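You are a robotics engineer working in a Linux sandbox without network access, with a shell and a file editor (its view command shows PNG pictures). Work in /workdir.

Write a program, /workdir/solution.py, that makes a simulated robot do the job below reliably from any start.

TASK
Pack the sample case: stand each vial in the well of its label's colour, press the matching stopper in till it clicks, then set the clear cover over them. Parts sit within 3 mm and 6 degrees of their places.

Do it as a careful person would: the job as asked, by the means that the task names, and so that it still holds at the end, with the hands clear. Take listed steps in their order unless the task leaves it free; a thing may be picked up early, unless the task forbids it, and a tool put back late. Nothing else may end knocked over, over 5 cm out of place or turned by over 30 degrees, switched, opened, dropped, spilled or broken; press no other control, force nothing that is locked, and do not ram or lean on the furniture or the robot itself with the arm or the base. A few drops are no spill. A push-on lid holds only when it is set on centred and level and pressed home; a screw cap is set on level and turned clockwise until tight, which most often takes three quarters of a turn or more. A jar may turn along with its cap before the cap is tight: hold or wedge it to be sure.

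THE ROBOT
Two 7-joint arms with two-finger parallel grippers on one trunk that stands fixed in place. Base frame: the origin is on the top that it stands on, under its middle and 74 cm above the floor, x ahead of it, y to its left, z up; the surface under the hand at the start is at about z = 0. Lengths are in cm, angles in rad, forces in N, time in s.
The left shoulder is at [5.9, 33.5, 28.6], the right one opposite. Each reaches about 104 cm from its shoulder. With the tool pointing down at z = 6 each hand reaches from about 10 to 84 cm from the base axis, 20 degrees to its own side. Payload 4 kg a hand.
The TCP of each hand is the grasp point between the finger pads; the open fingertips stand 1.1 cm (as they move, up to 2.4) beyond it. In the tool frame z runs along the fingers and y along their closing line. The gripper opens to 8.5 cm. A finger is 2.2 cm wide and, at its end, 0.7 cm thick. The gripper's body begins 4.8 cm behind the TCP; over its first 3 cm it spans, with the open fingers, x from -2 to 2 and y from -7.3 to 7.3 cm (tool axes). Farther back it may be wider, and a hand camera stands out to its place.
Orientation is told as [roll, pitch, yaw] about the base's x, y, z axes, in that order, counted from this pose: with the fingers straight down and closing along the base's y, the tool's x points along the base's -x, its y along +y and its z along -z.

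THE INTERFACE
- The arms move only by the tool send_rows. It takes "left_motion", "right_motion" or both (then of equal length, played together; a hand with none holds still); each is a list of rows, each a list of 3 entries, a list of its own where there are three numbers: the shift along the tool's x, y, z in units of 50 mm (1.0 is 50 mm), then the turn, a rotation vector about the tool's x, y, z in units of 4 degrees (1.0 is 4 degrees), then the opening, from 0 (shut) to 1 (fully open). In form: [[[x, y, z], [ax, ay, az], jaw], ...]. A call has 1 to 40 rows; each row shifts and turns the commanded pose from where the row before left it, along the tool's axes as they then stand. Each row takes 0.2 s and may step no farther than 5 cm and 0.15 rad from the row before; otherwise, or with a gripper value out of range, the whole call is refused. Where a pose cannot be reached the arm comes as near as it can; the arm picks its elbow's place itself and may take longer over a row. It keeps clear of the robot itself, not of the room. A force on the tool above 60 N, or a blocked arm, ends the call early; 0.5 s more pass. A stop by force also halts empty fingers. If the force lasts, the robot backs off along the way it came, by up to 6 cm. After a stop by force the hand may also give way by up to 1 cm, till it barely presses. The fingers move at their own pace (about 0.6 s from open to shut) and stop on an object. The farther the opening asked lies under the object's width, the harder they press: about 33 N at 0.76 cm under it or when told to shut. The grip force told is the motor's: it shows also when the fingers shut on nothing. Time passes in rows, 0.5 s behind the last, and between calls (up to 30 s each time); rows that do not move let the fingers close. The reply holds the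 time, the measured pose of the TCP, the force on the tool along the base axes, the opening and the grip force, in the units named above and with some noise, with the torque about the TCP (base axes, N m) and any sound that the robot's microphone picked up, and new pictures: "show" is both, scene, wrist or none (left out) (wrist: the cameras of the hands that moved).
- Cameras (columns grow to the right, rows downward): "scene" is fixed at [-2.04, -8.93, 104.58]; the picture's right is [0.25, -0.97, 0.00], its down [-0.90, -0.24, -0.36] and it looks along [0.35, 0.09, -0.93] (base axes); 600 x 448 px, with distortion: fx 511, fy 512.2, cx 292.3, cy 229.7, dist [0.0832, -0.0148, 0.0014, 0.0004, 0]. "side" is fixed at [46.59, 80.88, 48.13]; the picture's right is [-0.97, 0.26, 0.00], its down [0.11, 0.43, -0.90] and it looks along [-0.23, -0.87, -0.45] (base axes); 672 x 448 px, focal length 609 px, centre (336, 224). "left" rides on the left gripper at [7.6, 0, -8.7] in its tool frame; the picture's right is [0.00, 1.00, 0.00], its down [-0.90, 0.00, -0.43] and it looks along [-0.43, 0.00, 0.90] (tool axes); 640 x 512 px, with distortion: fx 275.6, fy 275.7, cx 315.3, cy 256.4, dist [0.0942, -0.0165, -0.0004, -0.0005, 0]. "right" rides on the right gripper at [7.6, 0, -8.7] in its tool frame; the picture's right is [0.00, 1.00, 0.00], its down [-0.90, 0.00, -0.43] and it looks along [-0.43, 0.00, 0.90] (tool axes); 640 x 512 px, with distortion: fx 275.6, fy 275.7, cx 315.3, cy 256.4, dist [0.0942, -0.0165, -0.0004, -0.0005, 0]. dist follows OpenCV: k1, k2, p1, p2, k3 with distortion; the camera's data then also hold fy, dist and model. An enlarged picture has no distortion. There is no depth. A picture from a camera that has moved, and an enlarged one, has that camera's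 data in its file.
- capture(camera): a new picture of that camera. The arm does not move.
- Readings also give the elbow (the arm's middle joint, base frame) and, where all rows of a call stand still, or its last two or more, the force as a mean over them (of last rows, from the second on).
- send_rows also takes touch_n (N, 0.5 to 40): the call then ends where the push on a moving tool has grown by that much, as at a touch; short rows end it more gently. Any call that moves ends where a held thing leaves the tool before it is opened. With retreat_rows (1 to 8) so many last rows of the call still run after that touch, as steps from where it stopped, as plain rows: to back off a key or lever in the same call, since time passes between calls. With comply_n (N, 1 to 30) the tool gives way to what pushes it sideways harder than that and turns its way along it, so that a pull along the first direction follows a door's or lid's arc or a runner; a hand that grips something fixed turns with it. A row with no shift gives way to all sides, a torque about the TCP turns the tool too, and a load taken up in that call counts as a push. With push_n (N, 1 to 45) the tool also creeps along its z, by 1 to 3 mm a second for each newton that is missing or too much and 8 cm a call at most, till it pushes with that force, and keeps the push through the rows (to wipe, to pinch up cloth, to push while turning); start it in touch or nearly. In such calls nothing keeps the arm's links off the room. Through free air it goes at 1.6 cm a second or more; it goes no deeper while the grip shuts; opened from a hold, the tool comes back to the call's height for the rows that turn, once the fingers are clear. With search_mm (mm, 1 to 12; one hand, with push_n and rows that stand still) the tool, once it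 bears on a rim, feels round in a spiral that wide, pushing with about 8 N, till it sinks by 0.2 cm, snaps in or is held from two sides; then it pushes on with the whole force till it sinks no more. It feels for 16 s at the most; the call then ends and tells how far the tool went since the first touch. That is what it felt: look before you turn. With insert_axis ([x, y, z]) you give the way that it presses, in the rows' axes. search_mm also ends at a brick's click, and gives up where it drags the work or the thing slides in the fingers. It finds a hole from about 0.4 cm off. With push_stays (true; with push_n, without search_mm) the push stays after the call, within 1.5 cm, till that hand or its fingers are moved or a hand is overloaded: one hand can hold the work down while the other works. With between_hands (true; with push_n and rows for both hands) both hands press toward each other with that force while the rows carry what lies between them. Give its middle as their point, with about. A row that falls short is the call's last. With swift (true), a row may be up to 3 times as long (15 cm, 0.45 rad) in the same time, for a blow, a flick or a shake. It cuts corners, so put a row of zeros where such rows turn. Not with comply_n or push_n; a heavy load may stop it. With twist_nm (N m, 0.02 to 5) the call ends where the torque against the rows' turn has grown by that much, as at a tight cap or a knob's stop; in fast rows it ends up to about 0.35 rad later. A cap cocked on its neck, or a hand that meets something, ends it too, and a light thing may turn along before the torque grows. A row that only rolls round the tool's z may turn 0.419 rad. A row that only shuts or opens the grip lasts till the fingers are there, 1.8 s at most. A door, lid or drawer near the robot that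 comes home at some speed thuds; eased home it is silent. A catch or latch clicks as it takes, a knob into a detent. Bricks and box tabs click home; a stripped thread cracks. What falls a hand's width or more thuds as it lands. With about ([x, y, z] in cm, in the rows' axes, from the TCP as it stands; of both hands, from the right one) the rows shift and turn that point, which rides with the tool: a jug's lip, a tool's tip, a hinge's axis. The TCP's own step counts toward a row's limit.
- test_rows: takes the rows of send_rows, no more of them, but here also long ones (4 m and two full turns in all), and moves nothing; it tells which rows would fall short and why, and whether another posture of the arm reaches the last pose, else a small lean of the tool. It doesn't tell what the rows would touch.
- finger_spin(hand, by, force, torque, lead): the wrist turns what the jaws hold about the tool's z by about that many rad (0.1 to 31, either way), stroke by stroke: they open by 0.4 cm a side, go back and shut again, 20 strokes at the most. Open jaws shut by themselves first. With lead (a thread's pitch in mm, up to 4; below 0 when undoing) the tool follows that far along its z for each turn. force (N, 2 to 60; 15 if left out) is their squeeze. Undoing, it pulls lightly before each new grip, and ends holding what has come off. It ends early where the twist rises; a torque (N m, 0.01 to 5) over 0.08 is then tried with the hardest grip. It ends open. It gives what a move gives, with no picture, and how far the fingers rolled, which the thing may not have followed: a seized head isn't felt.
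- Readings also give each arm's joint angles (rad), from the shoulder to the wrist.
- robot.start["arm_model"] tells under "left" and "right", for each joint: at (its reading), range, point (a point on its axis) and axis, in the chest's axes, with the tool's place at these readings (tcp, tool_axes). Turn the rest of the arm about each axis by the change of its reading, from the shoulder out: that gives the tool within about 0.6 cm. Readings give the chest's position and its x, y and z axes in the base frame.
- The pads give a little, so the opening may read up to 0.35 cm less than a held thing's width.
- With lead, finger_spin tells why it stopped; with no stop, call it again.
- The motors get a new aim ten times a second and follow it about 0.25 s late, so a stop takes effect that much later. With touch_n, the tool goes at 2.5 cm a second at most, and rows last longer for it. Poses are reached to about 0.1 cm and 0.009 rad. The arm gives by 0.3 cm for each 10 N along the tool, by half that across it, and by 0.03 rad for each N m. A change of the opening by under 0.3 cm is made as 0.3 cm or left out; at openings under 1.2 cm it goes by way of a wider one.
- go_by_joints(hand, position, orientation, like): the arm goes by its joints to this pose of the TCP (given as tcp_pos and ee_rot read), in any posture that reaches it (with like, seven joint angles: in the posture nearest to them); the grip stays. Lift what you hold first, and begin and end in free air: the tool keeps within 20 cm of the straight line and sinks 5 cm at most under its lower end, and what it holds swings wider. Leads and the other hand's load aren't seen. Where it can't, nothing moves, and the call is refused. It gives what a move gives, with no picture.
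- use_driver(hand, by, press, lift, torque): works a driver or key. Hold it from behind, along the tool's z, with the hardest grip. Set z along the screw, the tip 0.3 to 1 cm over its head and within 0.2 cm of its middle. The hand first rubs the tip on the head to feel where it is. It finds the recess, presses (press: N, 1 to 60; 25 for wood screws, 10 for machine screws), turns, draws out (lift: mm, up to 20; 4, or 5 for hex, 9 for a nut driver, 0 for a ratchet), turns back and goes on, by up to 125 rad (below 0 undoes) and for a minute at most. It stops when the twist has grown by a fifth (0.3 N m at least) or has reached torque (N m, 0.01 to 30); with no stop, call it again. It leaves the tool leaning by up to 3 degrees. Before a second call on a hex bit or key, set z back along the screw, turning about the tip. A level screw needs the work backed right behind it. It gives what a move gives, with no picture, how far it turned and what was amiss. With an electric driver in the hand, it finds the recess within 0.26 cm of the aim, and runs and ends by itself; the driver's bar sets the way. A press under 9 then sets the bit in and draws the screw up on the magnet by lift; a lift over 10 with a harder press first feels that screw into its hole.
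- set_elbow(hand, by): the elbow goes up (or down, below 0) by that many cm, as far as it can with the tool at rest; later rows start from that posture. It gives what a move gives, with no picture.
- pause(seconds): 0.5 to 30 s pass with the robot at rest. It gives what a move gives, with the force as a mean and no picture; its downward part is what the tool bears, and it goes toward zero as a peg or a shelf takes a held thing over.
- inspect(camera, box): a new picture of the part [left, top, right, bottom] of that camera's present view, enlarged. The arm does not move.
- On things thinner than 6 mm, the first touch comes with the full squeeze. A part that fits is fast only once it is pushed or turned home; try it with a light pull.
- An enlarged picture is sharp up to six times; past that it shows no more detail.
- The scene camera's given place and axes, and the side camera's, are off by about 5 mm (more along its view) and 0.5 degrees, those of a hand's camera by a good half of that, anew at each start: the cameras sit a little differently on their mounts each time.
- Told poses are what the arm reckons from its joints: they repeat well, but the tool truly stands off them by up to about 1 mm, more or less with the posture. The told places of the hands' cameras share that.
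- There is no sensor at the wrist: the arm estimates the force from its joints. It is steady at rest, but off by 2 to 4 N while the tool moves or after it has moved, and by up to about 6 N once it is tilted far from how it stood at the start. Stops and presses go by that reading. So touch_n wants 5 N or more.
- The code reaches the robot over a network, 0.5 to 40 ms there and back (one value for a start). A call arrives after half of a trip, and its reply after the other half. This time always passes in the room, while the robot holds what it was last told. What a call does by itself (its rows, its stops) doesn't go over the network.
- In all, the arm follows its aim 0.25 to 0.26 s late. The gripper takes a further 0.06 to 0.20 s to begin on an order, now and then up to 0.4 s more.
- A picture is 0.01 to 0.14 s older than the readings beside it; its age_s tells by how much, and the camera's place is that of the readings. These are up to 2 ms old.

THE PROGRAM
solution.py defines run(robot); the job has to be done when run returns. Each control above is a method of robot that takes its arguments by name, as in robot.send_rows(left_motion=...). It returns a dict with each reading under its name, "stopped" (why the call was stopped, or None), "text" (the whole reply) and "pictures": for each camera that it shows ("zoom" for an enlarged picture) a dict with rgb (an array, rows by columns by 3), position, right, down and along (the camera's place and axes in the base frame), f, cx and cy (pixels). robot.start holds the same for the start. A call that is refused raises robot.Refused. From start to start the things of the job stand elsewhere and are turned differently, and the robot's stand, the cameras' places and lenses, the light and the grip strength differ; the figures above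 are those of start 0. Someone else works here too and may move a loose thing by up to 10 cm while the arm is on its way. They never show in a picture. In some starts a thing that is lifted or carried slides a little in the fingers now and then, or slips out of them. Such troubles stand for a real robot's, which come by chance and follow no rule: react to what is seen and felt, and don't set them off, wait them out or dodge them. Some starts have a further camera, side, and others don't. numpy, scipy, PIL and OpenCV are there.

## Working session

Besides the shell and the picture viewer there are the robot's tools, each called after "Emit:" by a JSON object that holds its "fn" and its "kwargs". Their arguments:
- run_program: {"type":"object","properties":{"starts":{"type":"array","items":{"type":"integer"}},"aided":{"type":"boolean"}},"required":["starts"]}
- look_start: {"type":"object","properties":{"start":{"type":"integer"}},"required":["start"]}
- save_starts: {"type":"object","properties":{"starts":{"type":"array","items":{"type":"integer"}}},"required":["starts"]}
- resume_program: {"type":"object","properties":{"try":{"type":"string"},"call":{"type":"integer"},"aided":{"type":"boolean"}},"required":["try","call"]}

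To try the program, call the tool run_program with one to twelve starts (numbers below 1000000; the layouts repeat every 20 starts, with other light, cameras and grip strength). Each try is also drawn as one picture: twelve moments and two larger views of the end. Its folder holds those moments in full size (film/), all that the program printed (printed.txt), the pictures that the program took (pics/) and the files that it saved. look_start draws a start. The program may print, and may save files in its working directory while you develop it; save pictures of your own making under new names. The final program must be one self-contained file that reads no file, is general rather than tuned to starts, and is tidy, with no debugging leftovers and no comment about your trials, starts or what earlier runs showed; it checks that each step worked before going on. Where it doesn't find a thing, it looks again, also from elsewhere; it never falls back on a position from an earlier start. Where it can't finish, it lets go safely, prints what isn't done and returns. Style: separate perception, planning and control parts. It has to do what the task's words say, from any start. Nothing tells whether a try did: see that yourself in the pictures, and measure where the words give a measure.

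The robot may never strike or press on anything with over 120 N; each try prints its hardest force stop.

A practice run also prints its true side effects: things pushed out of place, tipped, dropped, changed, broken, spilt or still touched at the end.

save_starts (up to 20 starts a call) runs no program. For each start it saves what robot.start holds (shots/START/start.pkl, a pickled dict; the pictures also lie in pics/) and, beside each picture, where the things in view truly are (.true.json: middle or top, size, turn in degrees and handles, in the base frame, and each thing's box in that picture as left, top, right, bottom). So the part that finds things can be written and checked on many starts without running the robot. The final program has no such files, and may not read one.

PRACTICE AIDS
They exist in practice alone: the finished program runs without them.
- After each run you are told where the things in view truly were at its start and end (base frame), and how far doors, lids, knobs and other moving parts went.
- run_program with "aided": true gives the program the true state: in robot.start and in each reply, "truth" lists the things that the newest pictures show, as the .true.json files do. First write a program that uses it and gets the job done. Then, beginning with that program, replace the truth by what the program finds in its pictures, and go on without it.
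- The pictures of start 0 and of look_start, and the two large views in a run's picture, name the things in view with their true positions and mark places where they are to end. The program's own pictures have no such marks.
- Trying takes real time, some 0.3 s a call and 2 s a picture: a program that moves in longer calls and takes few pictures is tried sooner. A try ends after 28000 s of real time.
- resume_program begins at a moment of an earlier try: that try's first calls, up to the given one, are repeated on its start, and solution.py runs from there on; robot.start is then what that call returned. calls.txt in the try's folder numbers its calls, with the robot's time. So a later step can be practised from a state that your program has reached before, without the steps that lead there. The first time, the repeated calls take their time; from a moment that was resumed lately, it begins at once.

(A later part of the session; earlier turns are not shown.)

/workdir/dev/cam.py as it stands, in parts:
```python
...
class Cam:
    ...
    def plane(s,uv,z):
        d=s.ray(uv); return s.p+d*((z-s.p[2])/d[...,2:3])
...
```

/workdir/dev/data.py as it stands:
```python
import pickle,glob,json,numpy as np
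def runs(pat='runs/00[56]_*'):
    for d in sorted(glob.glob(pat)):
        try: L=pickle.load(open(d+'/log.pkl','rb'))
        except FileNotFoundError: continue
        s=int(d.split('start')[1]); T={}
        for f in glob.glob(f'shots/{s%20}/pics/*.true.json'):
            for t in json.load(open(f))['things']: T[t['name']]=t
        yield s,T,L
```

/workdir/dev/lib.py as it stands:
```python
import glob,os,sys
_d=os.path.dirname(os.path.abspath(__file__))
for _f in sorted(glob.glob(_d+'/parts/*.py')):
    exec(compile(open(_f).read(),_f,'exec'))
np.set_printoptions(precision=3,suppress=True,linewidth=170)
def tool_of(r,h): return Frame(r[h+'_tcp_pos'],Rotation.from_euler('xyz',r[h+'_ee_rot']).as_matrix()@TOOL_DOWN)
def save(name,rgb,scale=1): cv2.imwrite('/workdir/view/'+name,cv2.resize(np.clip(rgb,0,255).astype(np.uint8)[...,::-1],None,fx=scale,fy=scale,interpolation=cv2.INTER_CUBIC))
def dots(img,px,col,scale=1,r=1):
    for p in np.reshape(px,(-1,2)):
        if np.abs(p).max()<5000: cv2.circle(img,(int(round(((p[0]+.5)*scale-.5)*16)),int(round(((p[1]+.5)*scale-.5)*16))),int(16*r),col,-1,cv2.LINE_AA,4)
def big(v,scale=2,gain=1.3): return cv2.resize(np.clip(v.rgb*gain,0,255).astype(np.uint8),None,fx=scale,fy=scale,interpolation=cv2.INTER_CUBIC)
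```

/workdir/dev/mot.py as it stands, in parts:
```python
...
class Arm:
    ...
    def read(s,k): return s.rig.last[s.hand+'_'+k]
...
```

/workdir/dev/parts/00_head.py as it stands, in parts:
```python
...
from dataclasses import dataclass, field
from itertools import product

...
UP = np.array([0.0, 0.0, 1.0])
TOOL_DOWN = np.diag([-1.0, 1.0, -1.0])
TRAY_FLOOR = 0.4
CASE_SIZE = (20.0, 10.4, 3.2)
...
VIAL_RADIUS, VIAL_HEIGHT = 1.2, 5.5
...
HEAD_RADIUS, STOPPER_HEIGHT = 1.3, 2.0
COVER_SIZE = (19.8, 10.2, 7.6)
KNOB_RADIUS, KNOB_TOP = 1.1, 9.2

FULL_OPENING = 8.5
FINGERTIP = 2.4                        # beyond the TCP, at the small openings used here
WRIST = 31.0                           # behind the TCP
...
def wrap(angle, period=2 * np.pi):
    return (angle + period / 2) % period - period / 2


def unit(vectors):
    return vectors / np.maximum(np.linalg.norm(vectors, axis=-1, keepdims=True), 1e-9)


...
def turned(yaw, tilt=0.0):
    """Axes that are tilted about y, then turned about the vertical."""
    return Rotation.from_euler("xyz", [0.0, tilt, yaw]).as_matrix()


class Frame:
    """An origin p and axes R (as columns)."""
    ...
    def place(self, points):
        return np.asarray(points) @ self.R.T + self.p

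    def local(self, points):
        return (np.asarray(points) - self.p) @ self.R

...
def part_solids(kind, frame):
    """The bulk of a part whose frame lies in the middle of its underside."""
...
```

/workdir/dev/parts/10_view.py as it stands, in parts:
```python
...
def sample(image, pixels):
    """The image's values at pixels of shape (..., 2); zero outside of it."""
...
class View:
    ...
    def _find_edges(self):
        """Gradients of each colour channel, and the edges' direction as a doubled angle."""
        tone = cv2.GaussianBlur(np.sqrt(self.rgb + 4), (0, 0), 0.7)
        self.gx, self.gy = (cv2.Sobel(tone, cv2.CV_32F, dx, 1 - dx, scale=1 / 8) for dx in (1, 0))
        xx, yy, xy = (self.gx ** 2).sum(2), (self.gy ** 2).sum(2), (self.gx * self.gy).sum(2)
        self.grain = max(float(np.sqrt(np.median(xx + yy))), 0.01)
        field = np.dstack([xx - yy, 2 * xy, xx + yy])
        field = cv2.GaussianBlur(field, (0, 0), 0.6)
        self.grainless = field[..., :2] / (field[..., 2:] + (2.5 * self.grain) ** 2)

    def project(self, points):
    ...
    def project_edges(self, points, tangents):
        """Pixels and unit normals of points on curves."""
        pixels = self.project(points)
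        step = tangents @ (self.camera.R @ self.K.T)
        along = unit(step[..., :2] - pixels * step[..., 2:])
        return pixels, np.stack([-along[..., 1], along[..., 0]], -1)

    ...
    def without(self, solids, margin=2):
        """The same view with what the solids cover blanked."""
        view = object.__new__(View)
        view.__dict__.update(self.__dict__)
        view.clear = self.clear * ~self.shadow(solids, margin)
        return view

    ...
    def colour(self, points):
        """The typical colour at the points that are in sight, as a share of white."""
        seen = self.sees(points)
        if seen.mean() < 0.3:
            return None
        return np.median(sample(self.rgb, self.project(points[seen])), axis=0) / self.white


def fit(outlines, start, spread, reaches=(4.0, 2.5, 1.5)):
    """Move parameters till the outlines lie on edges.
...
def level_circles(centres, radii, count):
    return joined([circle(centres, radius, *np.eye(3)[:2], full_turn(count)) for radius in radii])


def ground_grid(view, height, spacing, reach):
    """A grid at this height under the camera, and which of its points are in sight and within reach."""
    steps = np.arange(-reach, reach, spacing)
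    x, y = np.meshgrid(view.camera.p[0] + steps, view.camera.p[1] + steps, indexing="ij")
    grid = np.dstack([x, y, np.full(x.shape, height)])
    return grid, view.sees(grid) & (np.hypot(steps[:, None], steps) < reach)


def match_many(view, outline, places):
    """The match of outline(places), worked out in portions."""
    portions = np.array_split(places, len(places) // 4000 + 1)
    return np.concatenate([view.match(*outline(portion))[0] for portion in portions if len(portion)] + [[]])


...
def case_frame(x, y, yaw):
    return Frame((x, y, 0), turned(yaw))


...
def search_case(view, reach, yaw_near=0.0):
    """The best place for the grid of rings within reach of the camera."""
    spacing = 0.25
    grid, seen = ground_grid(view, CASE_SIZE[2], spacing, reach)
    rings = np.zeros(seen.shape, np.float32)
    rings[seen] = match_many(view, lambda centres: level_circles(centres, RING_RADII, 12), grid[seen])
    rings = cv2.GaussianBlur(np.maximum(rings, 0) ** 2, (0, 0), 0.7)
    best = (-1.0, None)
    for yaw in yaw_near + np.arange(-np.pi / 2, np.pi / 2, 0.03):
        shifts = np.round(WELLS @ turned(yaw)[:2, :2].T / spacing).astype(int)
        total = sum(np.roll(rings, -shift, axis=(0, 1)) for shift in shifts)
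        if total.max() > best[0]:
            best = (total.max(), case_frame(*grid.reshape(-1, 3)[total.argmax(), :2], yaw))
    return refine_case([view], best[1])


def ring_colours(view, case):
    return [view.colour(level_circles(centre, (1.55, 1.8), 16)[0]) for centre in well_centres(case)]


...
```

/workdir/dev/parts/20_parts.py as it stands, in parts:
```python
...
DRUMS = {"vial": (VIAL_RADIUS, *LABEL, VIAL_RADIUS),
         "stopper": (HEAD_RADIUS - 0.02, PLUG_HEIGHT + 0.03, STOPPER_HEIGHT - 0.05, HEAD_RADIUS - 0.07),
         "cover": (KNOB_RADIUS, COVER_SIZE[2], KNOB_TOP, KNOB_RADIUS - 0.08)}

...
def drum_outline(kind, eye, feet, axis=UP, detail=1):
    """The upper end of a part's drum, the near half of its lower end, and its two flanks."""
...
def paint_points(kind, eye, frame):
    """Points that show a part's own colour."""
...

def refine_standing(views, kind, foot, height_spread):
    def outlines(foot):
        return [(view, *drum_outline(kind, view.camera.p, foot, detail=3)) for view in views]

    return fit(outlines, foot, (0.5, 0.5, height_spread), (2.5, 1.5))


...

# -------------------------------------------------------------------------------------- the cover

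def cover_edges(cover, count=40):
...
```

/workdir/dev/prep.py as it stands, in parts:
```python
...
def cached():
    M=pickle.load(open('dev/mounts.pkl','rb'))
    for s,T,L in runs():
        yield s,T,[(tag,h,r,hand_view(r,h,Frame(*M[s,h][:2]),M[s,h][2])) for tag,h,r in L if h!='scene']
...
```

View /workdir/view/a.png

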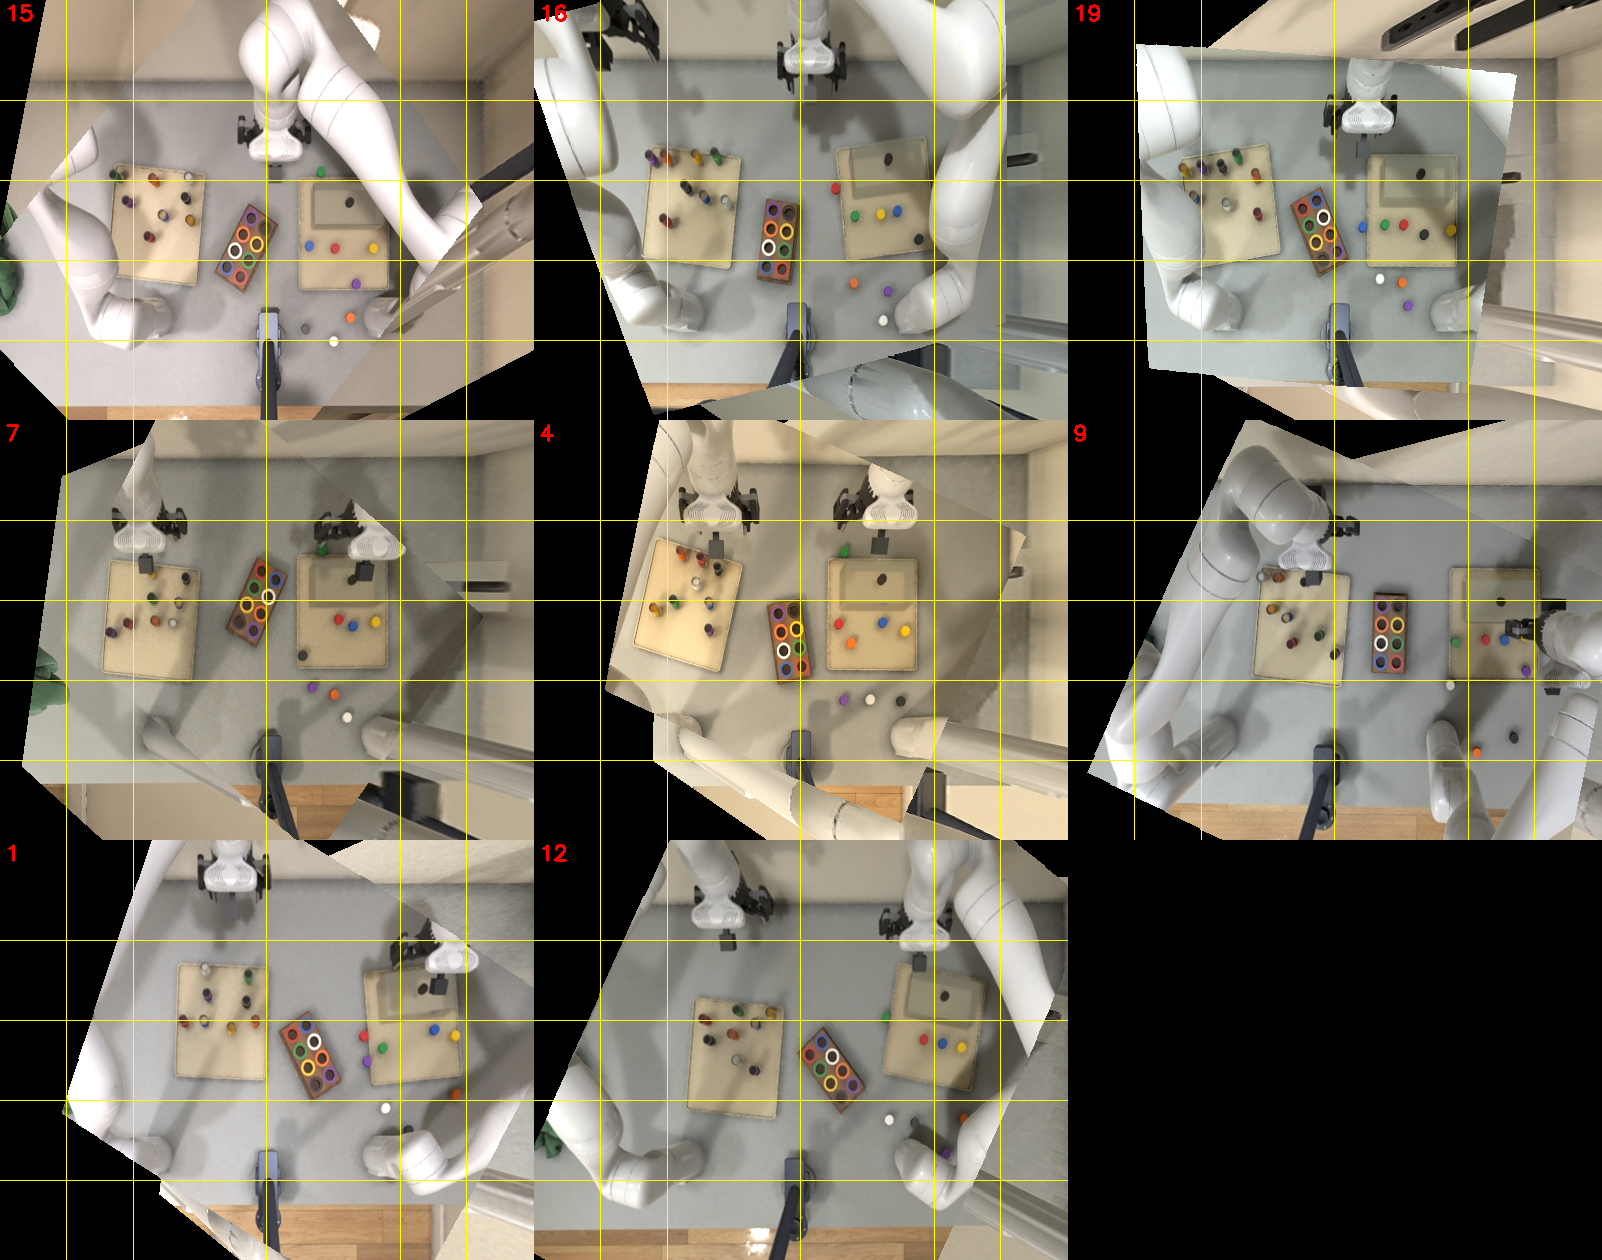

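```bash
cd /workdir
sed -i 's/^COVER_SIZE = (19.8, 10.2, 7.6)/COVER_SIZE = (19.8, 10.2, 7.25)\nCOVER_WALL = 0.25/' dev/parts/00_head.py
python3 - <<'EOF'
p='/workdir/dev/parts/20_parts.py'
s=open(p).read()
s=s[:s.index('\n# -------------------------------------------------------------------------------------- the cover')]
s=s.replace('"cover": (KNOB_RADIUS, COVER_SIZE[2], KNOB_TOP, KNOB_RADIUS - 0.08)}','"cover": (KNOB_RADIUS, COVER_SIZE[2] + 0.05, KNOB_TOP - 0.08, KNOB_RADIUS - 0.08)}')
s=s[:s.index('def refine_standing')]+'''def part_match(view, kind, frame):
    return view.match(*drum_outline(kind, view.camera.p, frame.p, frame.axis, detail=2))


def refine_standing(views, kind, foot):
    def outlines(foot):
        return [(view, *drum_outline(kind, view.camera.p, foot, detail=3)) for view in views]

    return fit(outlines, foot, (0.5, 0.5, 0.1), (2.5, 1.5))


def search_standing(view, kind, centre, reach, least=0.45):
    """The feet of what looks like a standing part of this kind, with their matches, the best first."""
    foot_height = TRAY_FLOOR / 2 if kind == "stopper" else TRAY_FLOOR
    grid, seen = ground_grid(view, centre, foot_height + DRUMS[kind][2], 0.2, reach)
    feet = grid - DRUMS[kind][2] * UP
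    scores = np.zeros(seen.shape)
    scores[seen] = match_many(view, lambda at: drum_outline(kind, view.camera.p, at), feet[seen])
    peaks = (scores == ndimage.maximum_filter(scores, 7)) & (scores > least - 0.1)
    feet = [refine_standing([view], kind, foot) for foot in feet[peaks][np.argsort(-scores[peaks])[:24]]]
    found = [(float(part_match(view, kind, Frame(foot))[0]), foot) for foot in feet]
    return sorted((entry for entry in found if entry[0] > least), key=lambda entry: -entry[0])


# -------------------------------------------------------------------------------------- colours

COLOURS = ("red", "orange", "yellow", "green", "blue", "purple", "white", "black")
HUES = np.array([2.0, 22.0, 46.0, 131.0, 221.0, 272.0])         # degrees
HUE_SPREADS = np.array([5.0, 5.0, 5.0, 14.0, 9.0, 11.0])
LEAST_SATURATIONS = np.array([0.42, 0.42, 0.42, 0.27, 0.27, 0.27])
WRONG_COLOUR = 9.0                                              # a misfit above this rules a colour out


def colour_misfits(rgb, lightness):
    """How badly each of COLOURS fits; lightness is about 1.3 for white and 0.4 for black."""
    hue = cv2.cvtColor(np.float32([[rgb]]), cv2.COLOR_RGB2HSV)[0, 0, 0]
    saturation = np.ptp(rgb) / (rgb.max() + 0.15)
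    vivid = (wrap(hue - HUES, 360) / HUE_SPREADS) ** 2 + (np.maximum(LEAST_SATURATIONS - saturation, 0) / 0.05) ** 2
    shade = np.maximum(np.log([1.0 / lightness, lightness / 0.68]), 0) / 0.1
    return np.concatenate([vivid, shade ** 2 + (max(saturation - 0.16, 0) / 0.05) ** 2])


def part_misfits(view, kind, frame):
    """The colour misfits of a part in a view, or None where its colour doesn't show."""
    rgb = view.colour(paint_points(kind, view.camera.p, frame))
    ground = view.colour(level_circles(frame.p, (2.4, 3.0), 16)[0])
    steep = unit(view.camera.p - frame.place(DRUMS[kind][2] * UP)) @ frame.axis > np.cos(0.25)
    if rgb is None or (kind == "vial" and steep):
        return None
    contrast = 1.0 if ground is None else rgb.mean() / ground.mean()
    light = 0.58 if kind == "vial" else 1.0                     # an upright label catches less light
    return colour_misfits(rgb, np.sqrt(rgb.mean() * contrast) / light)


def read_rings(views, case):
    """The white ring's colour in these views, and each colour's well (None if a ring is unclear)."""
    seen = np.array([[np.full(3, np.nan) if rgb is None else rgb for rgb in ring_colours(view, case)]
                     for view in views])
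    if np.isnan(seen).all(0).any():
        return None, None
    rings = np.nanmedian(seen, axis=0)
    white = rings[rings.min(1).argmax()]
    misfits = np.array([colour_misfits(rgb, 1.2 * rgb.mean()) for rgb in rings / white])
    colours, wells = linear_sum_assignment(misfits.T)
    if misfits[wells, colours].max() > 2 * WRONG_COLOUR:
        return None, None
    return white * views[0].white, dict(zip(COLOURS, wells))


# -------------------------------------------------------------------------------------- the cover

def cover_lines(shifts):
    """The level edges of the cover in its own frame, each moved outward by shifts.

    Gives points of shape (edges, shifts, along, 3) and each edge's direction. Long edges come in halves.
    """
    lines, directions = [], []
    for (inset, height), side in product(((0.0, COVER_SIZE[2]), (COVER_WALL / 2, 0.0)), (1, -1)):
        for along, middle in ((0, -4.7), (0, 4.7), (1, 0.0)):
            points = np.full((len(shifts), 48, 3), height)
            points[..., along] = middle + np.linspace(-4.6, 4.6, 48)
            points[..., 1 - along] = side * (COVER_SIZE[1 - along] / 2 - inset + shifts[:, None])
            lines.append(points)
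            directions.append(np.eye(3)[along])
    return np.array(lines), np.array(directions)[:, None, None]


def cover_sharpness(views, cover, slack):
    """How much of the pictures' faint edges runs along the cover's edges, within slack of them."""
    points, directions = cover_lines(np.arange(-slack, slack + 0.01, 0.05))
    total = 0.0
    for view in views:
        pixels, normals = view.project_edges(cover.place(points), directions @ cover.R.T)
        steps = (sample(view.faint_edges, pixels) * normals).sum(-1) * sample(view.clear, pixels)
        total += (steps.mean(-1) ** 2).mean()
    return total / len(views)


def best_of(measure, values):
    """The value at which the measure peaks, found between the values that were tried."""
    scores = np.array([measure(value) for value in values])
    middle = int(np.clip(scores.argmax(), 2, len(values) - 3))
    curve, slope, _ = np.polyfit(values[middle - 2:middle + 3] - values[middle], scores[middle - 2:middle + 3], 2)
    step = values[1] - values[0]
    return values[middle] + np.clip(-slope / (2 * curve), -2 * step, 2 * step) if curve < 0 else values[scores.argmax()]


def turn_cover(views, foot):
    """The frame of the cover that stands with its middle at foot."""
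    yaw = best_of(lambda yaw: cover_sharpness(views, Frame(foot, turned(yaw)), 0.2), np.arange(0, np.pi, 0.02))
    yaw = best_of(lambda yaw: cover_sharpness(views, Frame(foot, turned(yaw)), 0.4),
                  yaw + np.linspace(-0.04, 0.04, 17))
    return Frame(foot, turned(yaw))


# -------------------------------------------------------------------------------------- parts in the hand

def grip_frame(grip):
    """A held part in the tool's frame, from its foot (3), the tool's tilt to it, and its spin."""
    return Frame(grip[:3], TOOL_DOWN @ turned(0.0, -grip[3]) @ turned(grip[4]))


def grip_between(tool, frame):
    """The grip that the pads give on a part: it is centred between them and lies in their plane."""
    foot, axis = tool.local(frame.p), frame.axis @ tool.R
    return np.array([foot[0], 0.0, foot[2], np.arctan2(axis[0], -axis[2]), wrap(frame.yaw - tool.yaw)])


def refine_grip(view, tool, kind, grip, spread, reaches):
    """Fit the grip's first four numbers to a view of the hand; it tilts about the gripped point."""
    pivot = GRIP_HEIGHTS[kind] * UP

    def moved(q):
        tilted = np.append(q, grip[4])
        tilted[:3] += grip_frame(grip).R @ pivot - grip_frame(tilted).R @ pivot
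        return tilted

    def outlines(q):
        frame = tool @ grip_frame(moved(q))
        return [(view, *drum_outline(kind, view.camera.p, frame.p, frame.axis, detail=6))]

    return moved(fit(outlines, grip[:4], spread, reaches))


# -------------------------------------------------------------------------------------- the survey

@dataclass
class Sighting:
    """Something that looks like a standing part in one view."""
    view: View
    kind: str
    foot: np.ndarray
    match: float

    @property
    def slant(self):
        """How far the foot would be misjudged for each cm that the part's height is."""
        ray = self.view.camera.p - self.foot - DRUMS[self.kind][2] * UP
        return ray[:2] / ray[2]

    def lies_on(self, kind, frame):
        """Whether it is only a look at that part."""
        ray = unit(self.foot + DRUMS[self.kind][2] * UP - self.view.camera.p)
        drum = frame.place(np.linspace(*DRUMS[kind][1:3], 5)[:, None] * UP)
        return np.linalg.norm(np.cross(drum - self.view.camera.p, ray), axis=1).min() < 1.0


class Survey:
    """Collects sightings. A part counts as found once two views from apart put it at the same place."""

    def __init__(self, kinds):
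        self.kinds = kinds
        self.sightings = []

    def add(self, view):
        self.sightings += [Sighting(view, kind, foot, match) for kind in self.kinds
                           for match, foot in search_standing(view, kind, view.camera.p, 33)]

    def _agreeing(self, sightings):
        """The best group of sightings that agree on a place, or None."""
        groups = []
        for first in sightings:
            group = {id(s.view): s for s in sightings[::-1]
                     if s.kind == first.kind and np.linalg.norm(s.foot[:2] - first.foot[:2]) < 0.6}.values()
            seconds = [s.match for s in group if np.linalg.norm(s.slant - first.slant) > 0.3]
            if seconds and first.match + max(seconds) > 1.15:
                groups.append((first.match + max(seconds) + 0.1 * min(len(group), 4), list(group)))
        return max(groups, key=lambda entry: entry[0])[1] if groups else None

    def findings(self, known):
        """Yields kind, frame and colour misfits of what stands about beside the known (kind, frame)."""
        left = [s for s in self.sightings if not any(s.lies_on(*part) for part in known)]
        while group := self._agreeing(left):
            kind, views = group[0].kind, [s.view for s in group]
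            frame = Frame(refine_standing(views, kind, np.mean([s.foot for s in group], axis=0)))
            left = [s for s in left if not s.lies_on(kind, frame) and not any(s is other for other in group)]
            misfits = [m for m in (part_misfits(view, kind, frame) for view in views) if m is not None]
            if kind == "cover":
                yield kind, turn_cover(views, frame.p), None
            elif misfits:
                yield kind, frame, np.median(misfits, axis=0)

'''
open(p,'w').write(s)
p='/workdir/dev/parts/10_view.py'
s=open(p).read()
s=s.replace('''def ground_grid(view, height, spacing, reach):
    """A grid at this height under the camera, and which of its points are in sight and within reach."""''','''def ground_grid(view, centre, height, spacing, reach):
    """A level grid round centre, and which of its points are in sight and within reach of it."""''').replace("np.meshgrid(view.camera.p[0] + steps, view.camera.p[1] + steps","np.meshgrid(centre[0] + steps, centre[1] + steps").replace("ground_grid(view, CASE_SIZE[2]","ground_grid(view, view.camera.p, CASE_SIZE[2]")
s=s.replace('''        self.grainless = field[..., :2] / (field[..., 2:] + (2.5 * self.grain) ** 2)
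''','''        self.directions = field[..., :2] / (field[..., 2:] + (2.5 * self.grain) ** 2)
        light = np.dstack([self.gx.sum(2), self.gy.sum(2)])
        self.faint_edges = light / (np.linalg.norm(light, axis=2, keepdims=True) + 2 * self.grain)
''').replace("self.grainless","self.directions")
open(p,'w').write(s)
p='/workdir/dev/parts/00_head.py'
s=open(p).read()
s=s.replace('''
FULL_OPENING = 8.5''','''GRIP_HEIGHTS = {"vial": 4.0, "stopper": 1.4, "cover": 8.4}      # where the pads take a part, above its foot
GRIP_WIDTHS = {"vial": 2 * VIAL_RADIUS, "stopper": 2 * HEAD_RADIUS, "cover": 2 * KNOB_RADIUS}

FULL_OPENING = 8.5
WORK_OPENING = 3.6                     # to reach round a part and to let go of it''').replace("from itertools import product","from functools import lru_cache\nfrom itertools import product")
open(p,'w').write(s)
EOF
cat > dev/t_sur.py <<'EOF'
from prep import *
for s,T,L in cached():
    t=T['sample case']; case=case_frame(*t['centre'][:2],np.radians(t['yaw']))
    w,wells=read_rings([v for tag,h,r,v in L if tag=='calib' and h=='left'],case); print(s,w.round(),list(map(int,wells.values())))
    S=Survey(('vial','stopper','cover')); t0=time.time()
    for tag,h,r,v in L:
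        if tag in('calib','survey'): S.add(v.without(part_solids('case',case)))
    t1=time.time(); out=[]
    for k,f,m in S.findings([]):
        n='case cover' if k=='cover' else COLOURS[m.argmin()]+' '+k
        e=np.linalg.norm(f.p[:2]-T[n]['centre'][:2]) if n in T else -1
        out.append(f"{n[:3]}{k[0].upper()}:{e:.2f}"+(f"/{m.min():.0f}/{np.sort(m)[1]:.0f}" if m is not None else f"/{np.degrees(wrap(f.yaw-np.radians(T[n]['yaw']),np.pi)):.1f}"))
    print('  ',len(out),' '.join(out),round(t1-t0,1),round(time.time()-t1,1))
EOF
python3 dev/t_sur.py
```

```text
12 [121. 114. 103.] [0, 5, 4, 2, 1, 7, 3, 6]
   13 whiS:-1.00/0/20 bluV:0.15/0/22 yelV:0.14/0/27 redS:0.07/0/17 purV:0.17/1/15 bluS:-1.00/0/21 blaV:0.12/0/42 yelS:0.28/0/26 redV:0.12/0/11 greV:0.17/1/14 oraS:0.20/0/16 blaS:0.13/0/70 oraV:0.15/0/18 6.3 0.3
2 [166. 166. 159.] [0, 5, 4, 2, 1, 7, 3, 6]
   10 bluV:0.09/0/24 greV:0.13/0/18 greS:0.17/0/46 purV:0.09/0/8 redS:0.18/0/17 yelV:0.08/0/23 blaV:0.12/0/39 yelS:0.12/0/26 purS:0.18/0/28 oraV:0.07/0/18 5.8 0.3
21 [142. 134. 120.] [0, 5, 4, 2, 1, 7, 3, 6]
   12 blaV:0.16/0/63 whiS:-1.00/0/41 oraV:0.12/0/18 redS:0.11/0/18 yelV:0.11/0/21 greS:0.15/0/41 purS:0.14/0/25 greV:0.07/0/44 bluV:0.11/0/21 redV:0.16/0/13 yelS:0.09/0/29 bluS:-1.00/0/21 6.0 0.4
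23 [153. 143. 128.] [0, 5, 4, 2, 1, 7, 3, 6]
   14 greV:0.10/0/27 whiS:-1.00/0/24 redS:0.17/0/17 greS:0.21/0/49 purV:0.03/0/29 yelS:0.15/0/26 purS:0.16/0/26 bluS:-1.00/0/21 yelV:0.07/0/24 oraV:0.12/0/17 oraS:0.17/0/18 bluV:0.02/0/24 blaS:0.19/0/20 whiV:0.09/0/38 5.9 0.4
26 [153. 143. 134.] [0, 5, 4, 2, 1, 7, 3, 6]
   15 yelV:0.03/0/25 redS:0.16/1/23 yelS:0.07/0/26 greV:0.06/0/20 greS:0.12/0/53 redV:0.02/0/11 purV:0.04/1/10 oraS:0.11/0/18 whiS:-1.00/0/17 bluS:-1.00/0/20 oraV:0.07/0/18 purS:0.37/1/19 whiV:0.03/0/30 blaV:0.08/0/67 blaS:0.03/0/16 5.9 0.5
27 [184. 173. 153.] [0, 5, 4, 2, 1, 7, 3, 6]
   12 blaV:0.06/0/51 bluV:0.15/0/23 redS:0.08/0/17 bluS:-1.00/0/19 blaS:0.14/0/22 yelV:0.13/0/23 yelS:0.11/0/24 oraV:0.06/0/19 oraS:0.14/0/14 whiS:-1.00/0/23 purS:0.21/0/27 whiV:0.11/0/32 5.4 0.3
29 [194. 182. 167.] [0, 5, 4, 2, 1, 7, 3, 6]
   13 whiS:-1.00/0/30 greV:0.17/0/20 purV:0.12/1/14 redS:0.26/0/15 blaV:0.08/0/44 redV:0.01/1/10 bluV:0.19/0/14 greS:0.13/0/20 yelV:0.19/0/19 yelS:0.38/0/24 oraV:0.20/0/17 bluS:-1.00/0/21 whiV:0.19/0/41 5.5 0.4
34 [185. 180. 162.] [0, 5, 4, 2, 1, 7, 3, 6]
   12 whiS:-1.00/0/16 greV:0.09/0/16 redS:0.10/0/18 greS:0.15/1/20 blaS:0.14/0/15 oraV:0.14/0/19 yelV:0.14/0/22 oraS:0.25/0/18 blaV:0.11/0/36 purS:0.15/0/26 redV:0.10/0/12 whiV:0.09/0/38 5.4 0.3
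36 [156. 151. 139.] [0, 5, 4, 2, 1, 7, 3, 6]
   12 bluV:0.12/0/24 casC:0.17/0.0 redS:0.28/0/16 greS:0.19/0/29 yelS:0.19/0/21 blaV:0.08/0/33 oraS:0.26/0/16 bluS:-1.00/0/19 blaS:0.05/0/34 greV:0.07/0/19 whiV:0.10/0/30 purS:0.06/0/25 5.6 0.5
38 [143. 139. 135.] [0, 5, 4, 2, 1, 7, 3, 6]
   14 greV:0.13/0/19 yelV:0.16/0/24 casC:0.05/-0.6 greS:0.04/0/40 oraS:0.19/0/15 oraV:0.05/0/16 yelS:0.10/0/23 purV:0.05/0/7 bluV:0.12/0/22 redV:0.02/1/10 redS:0.12/1/22 blaV:0.04/0/54 purS:0.14/0/28 whiV:0.35/0/51 5.7 0.6
```

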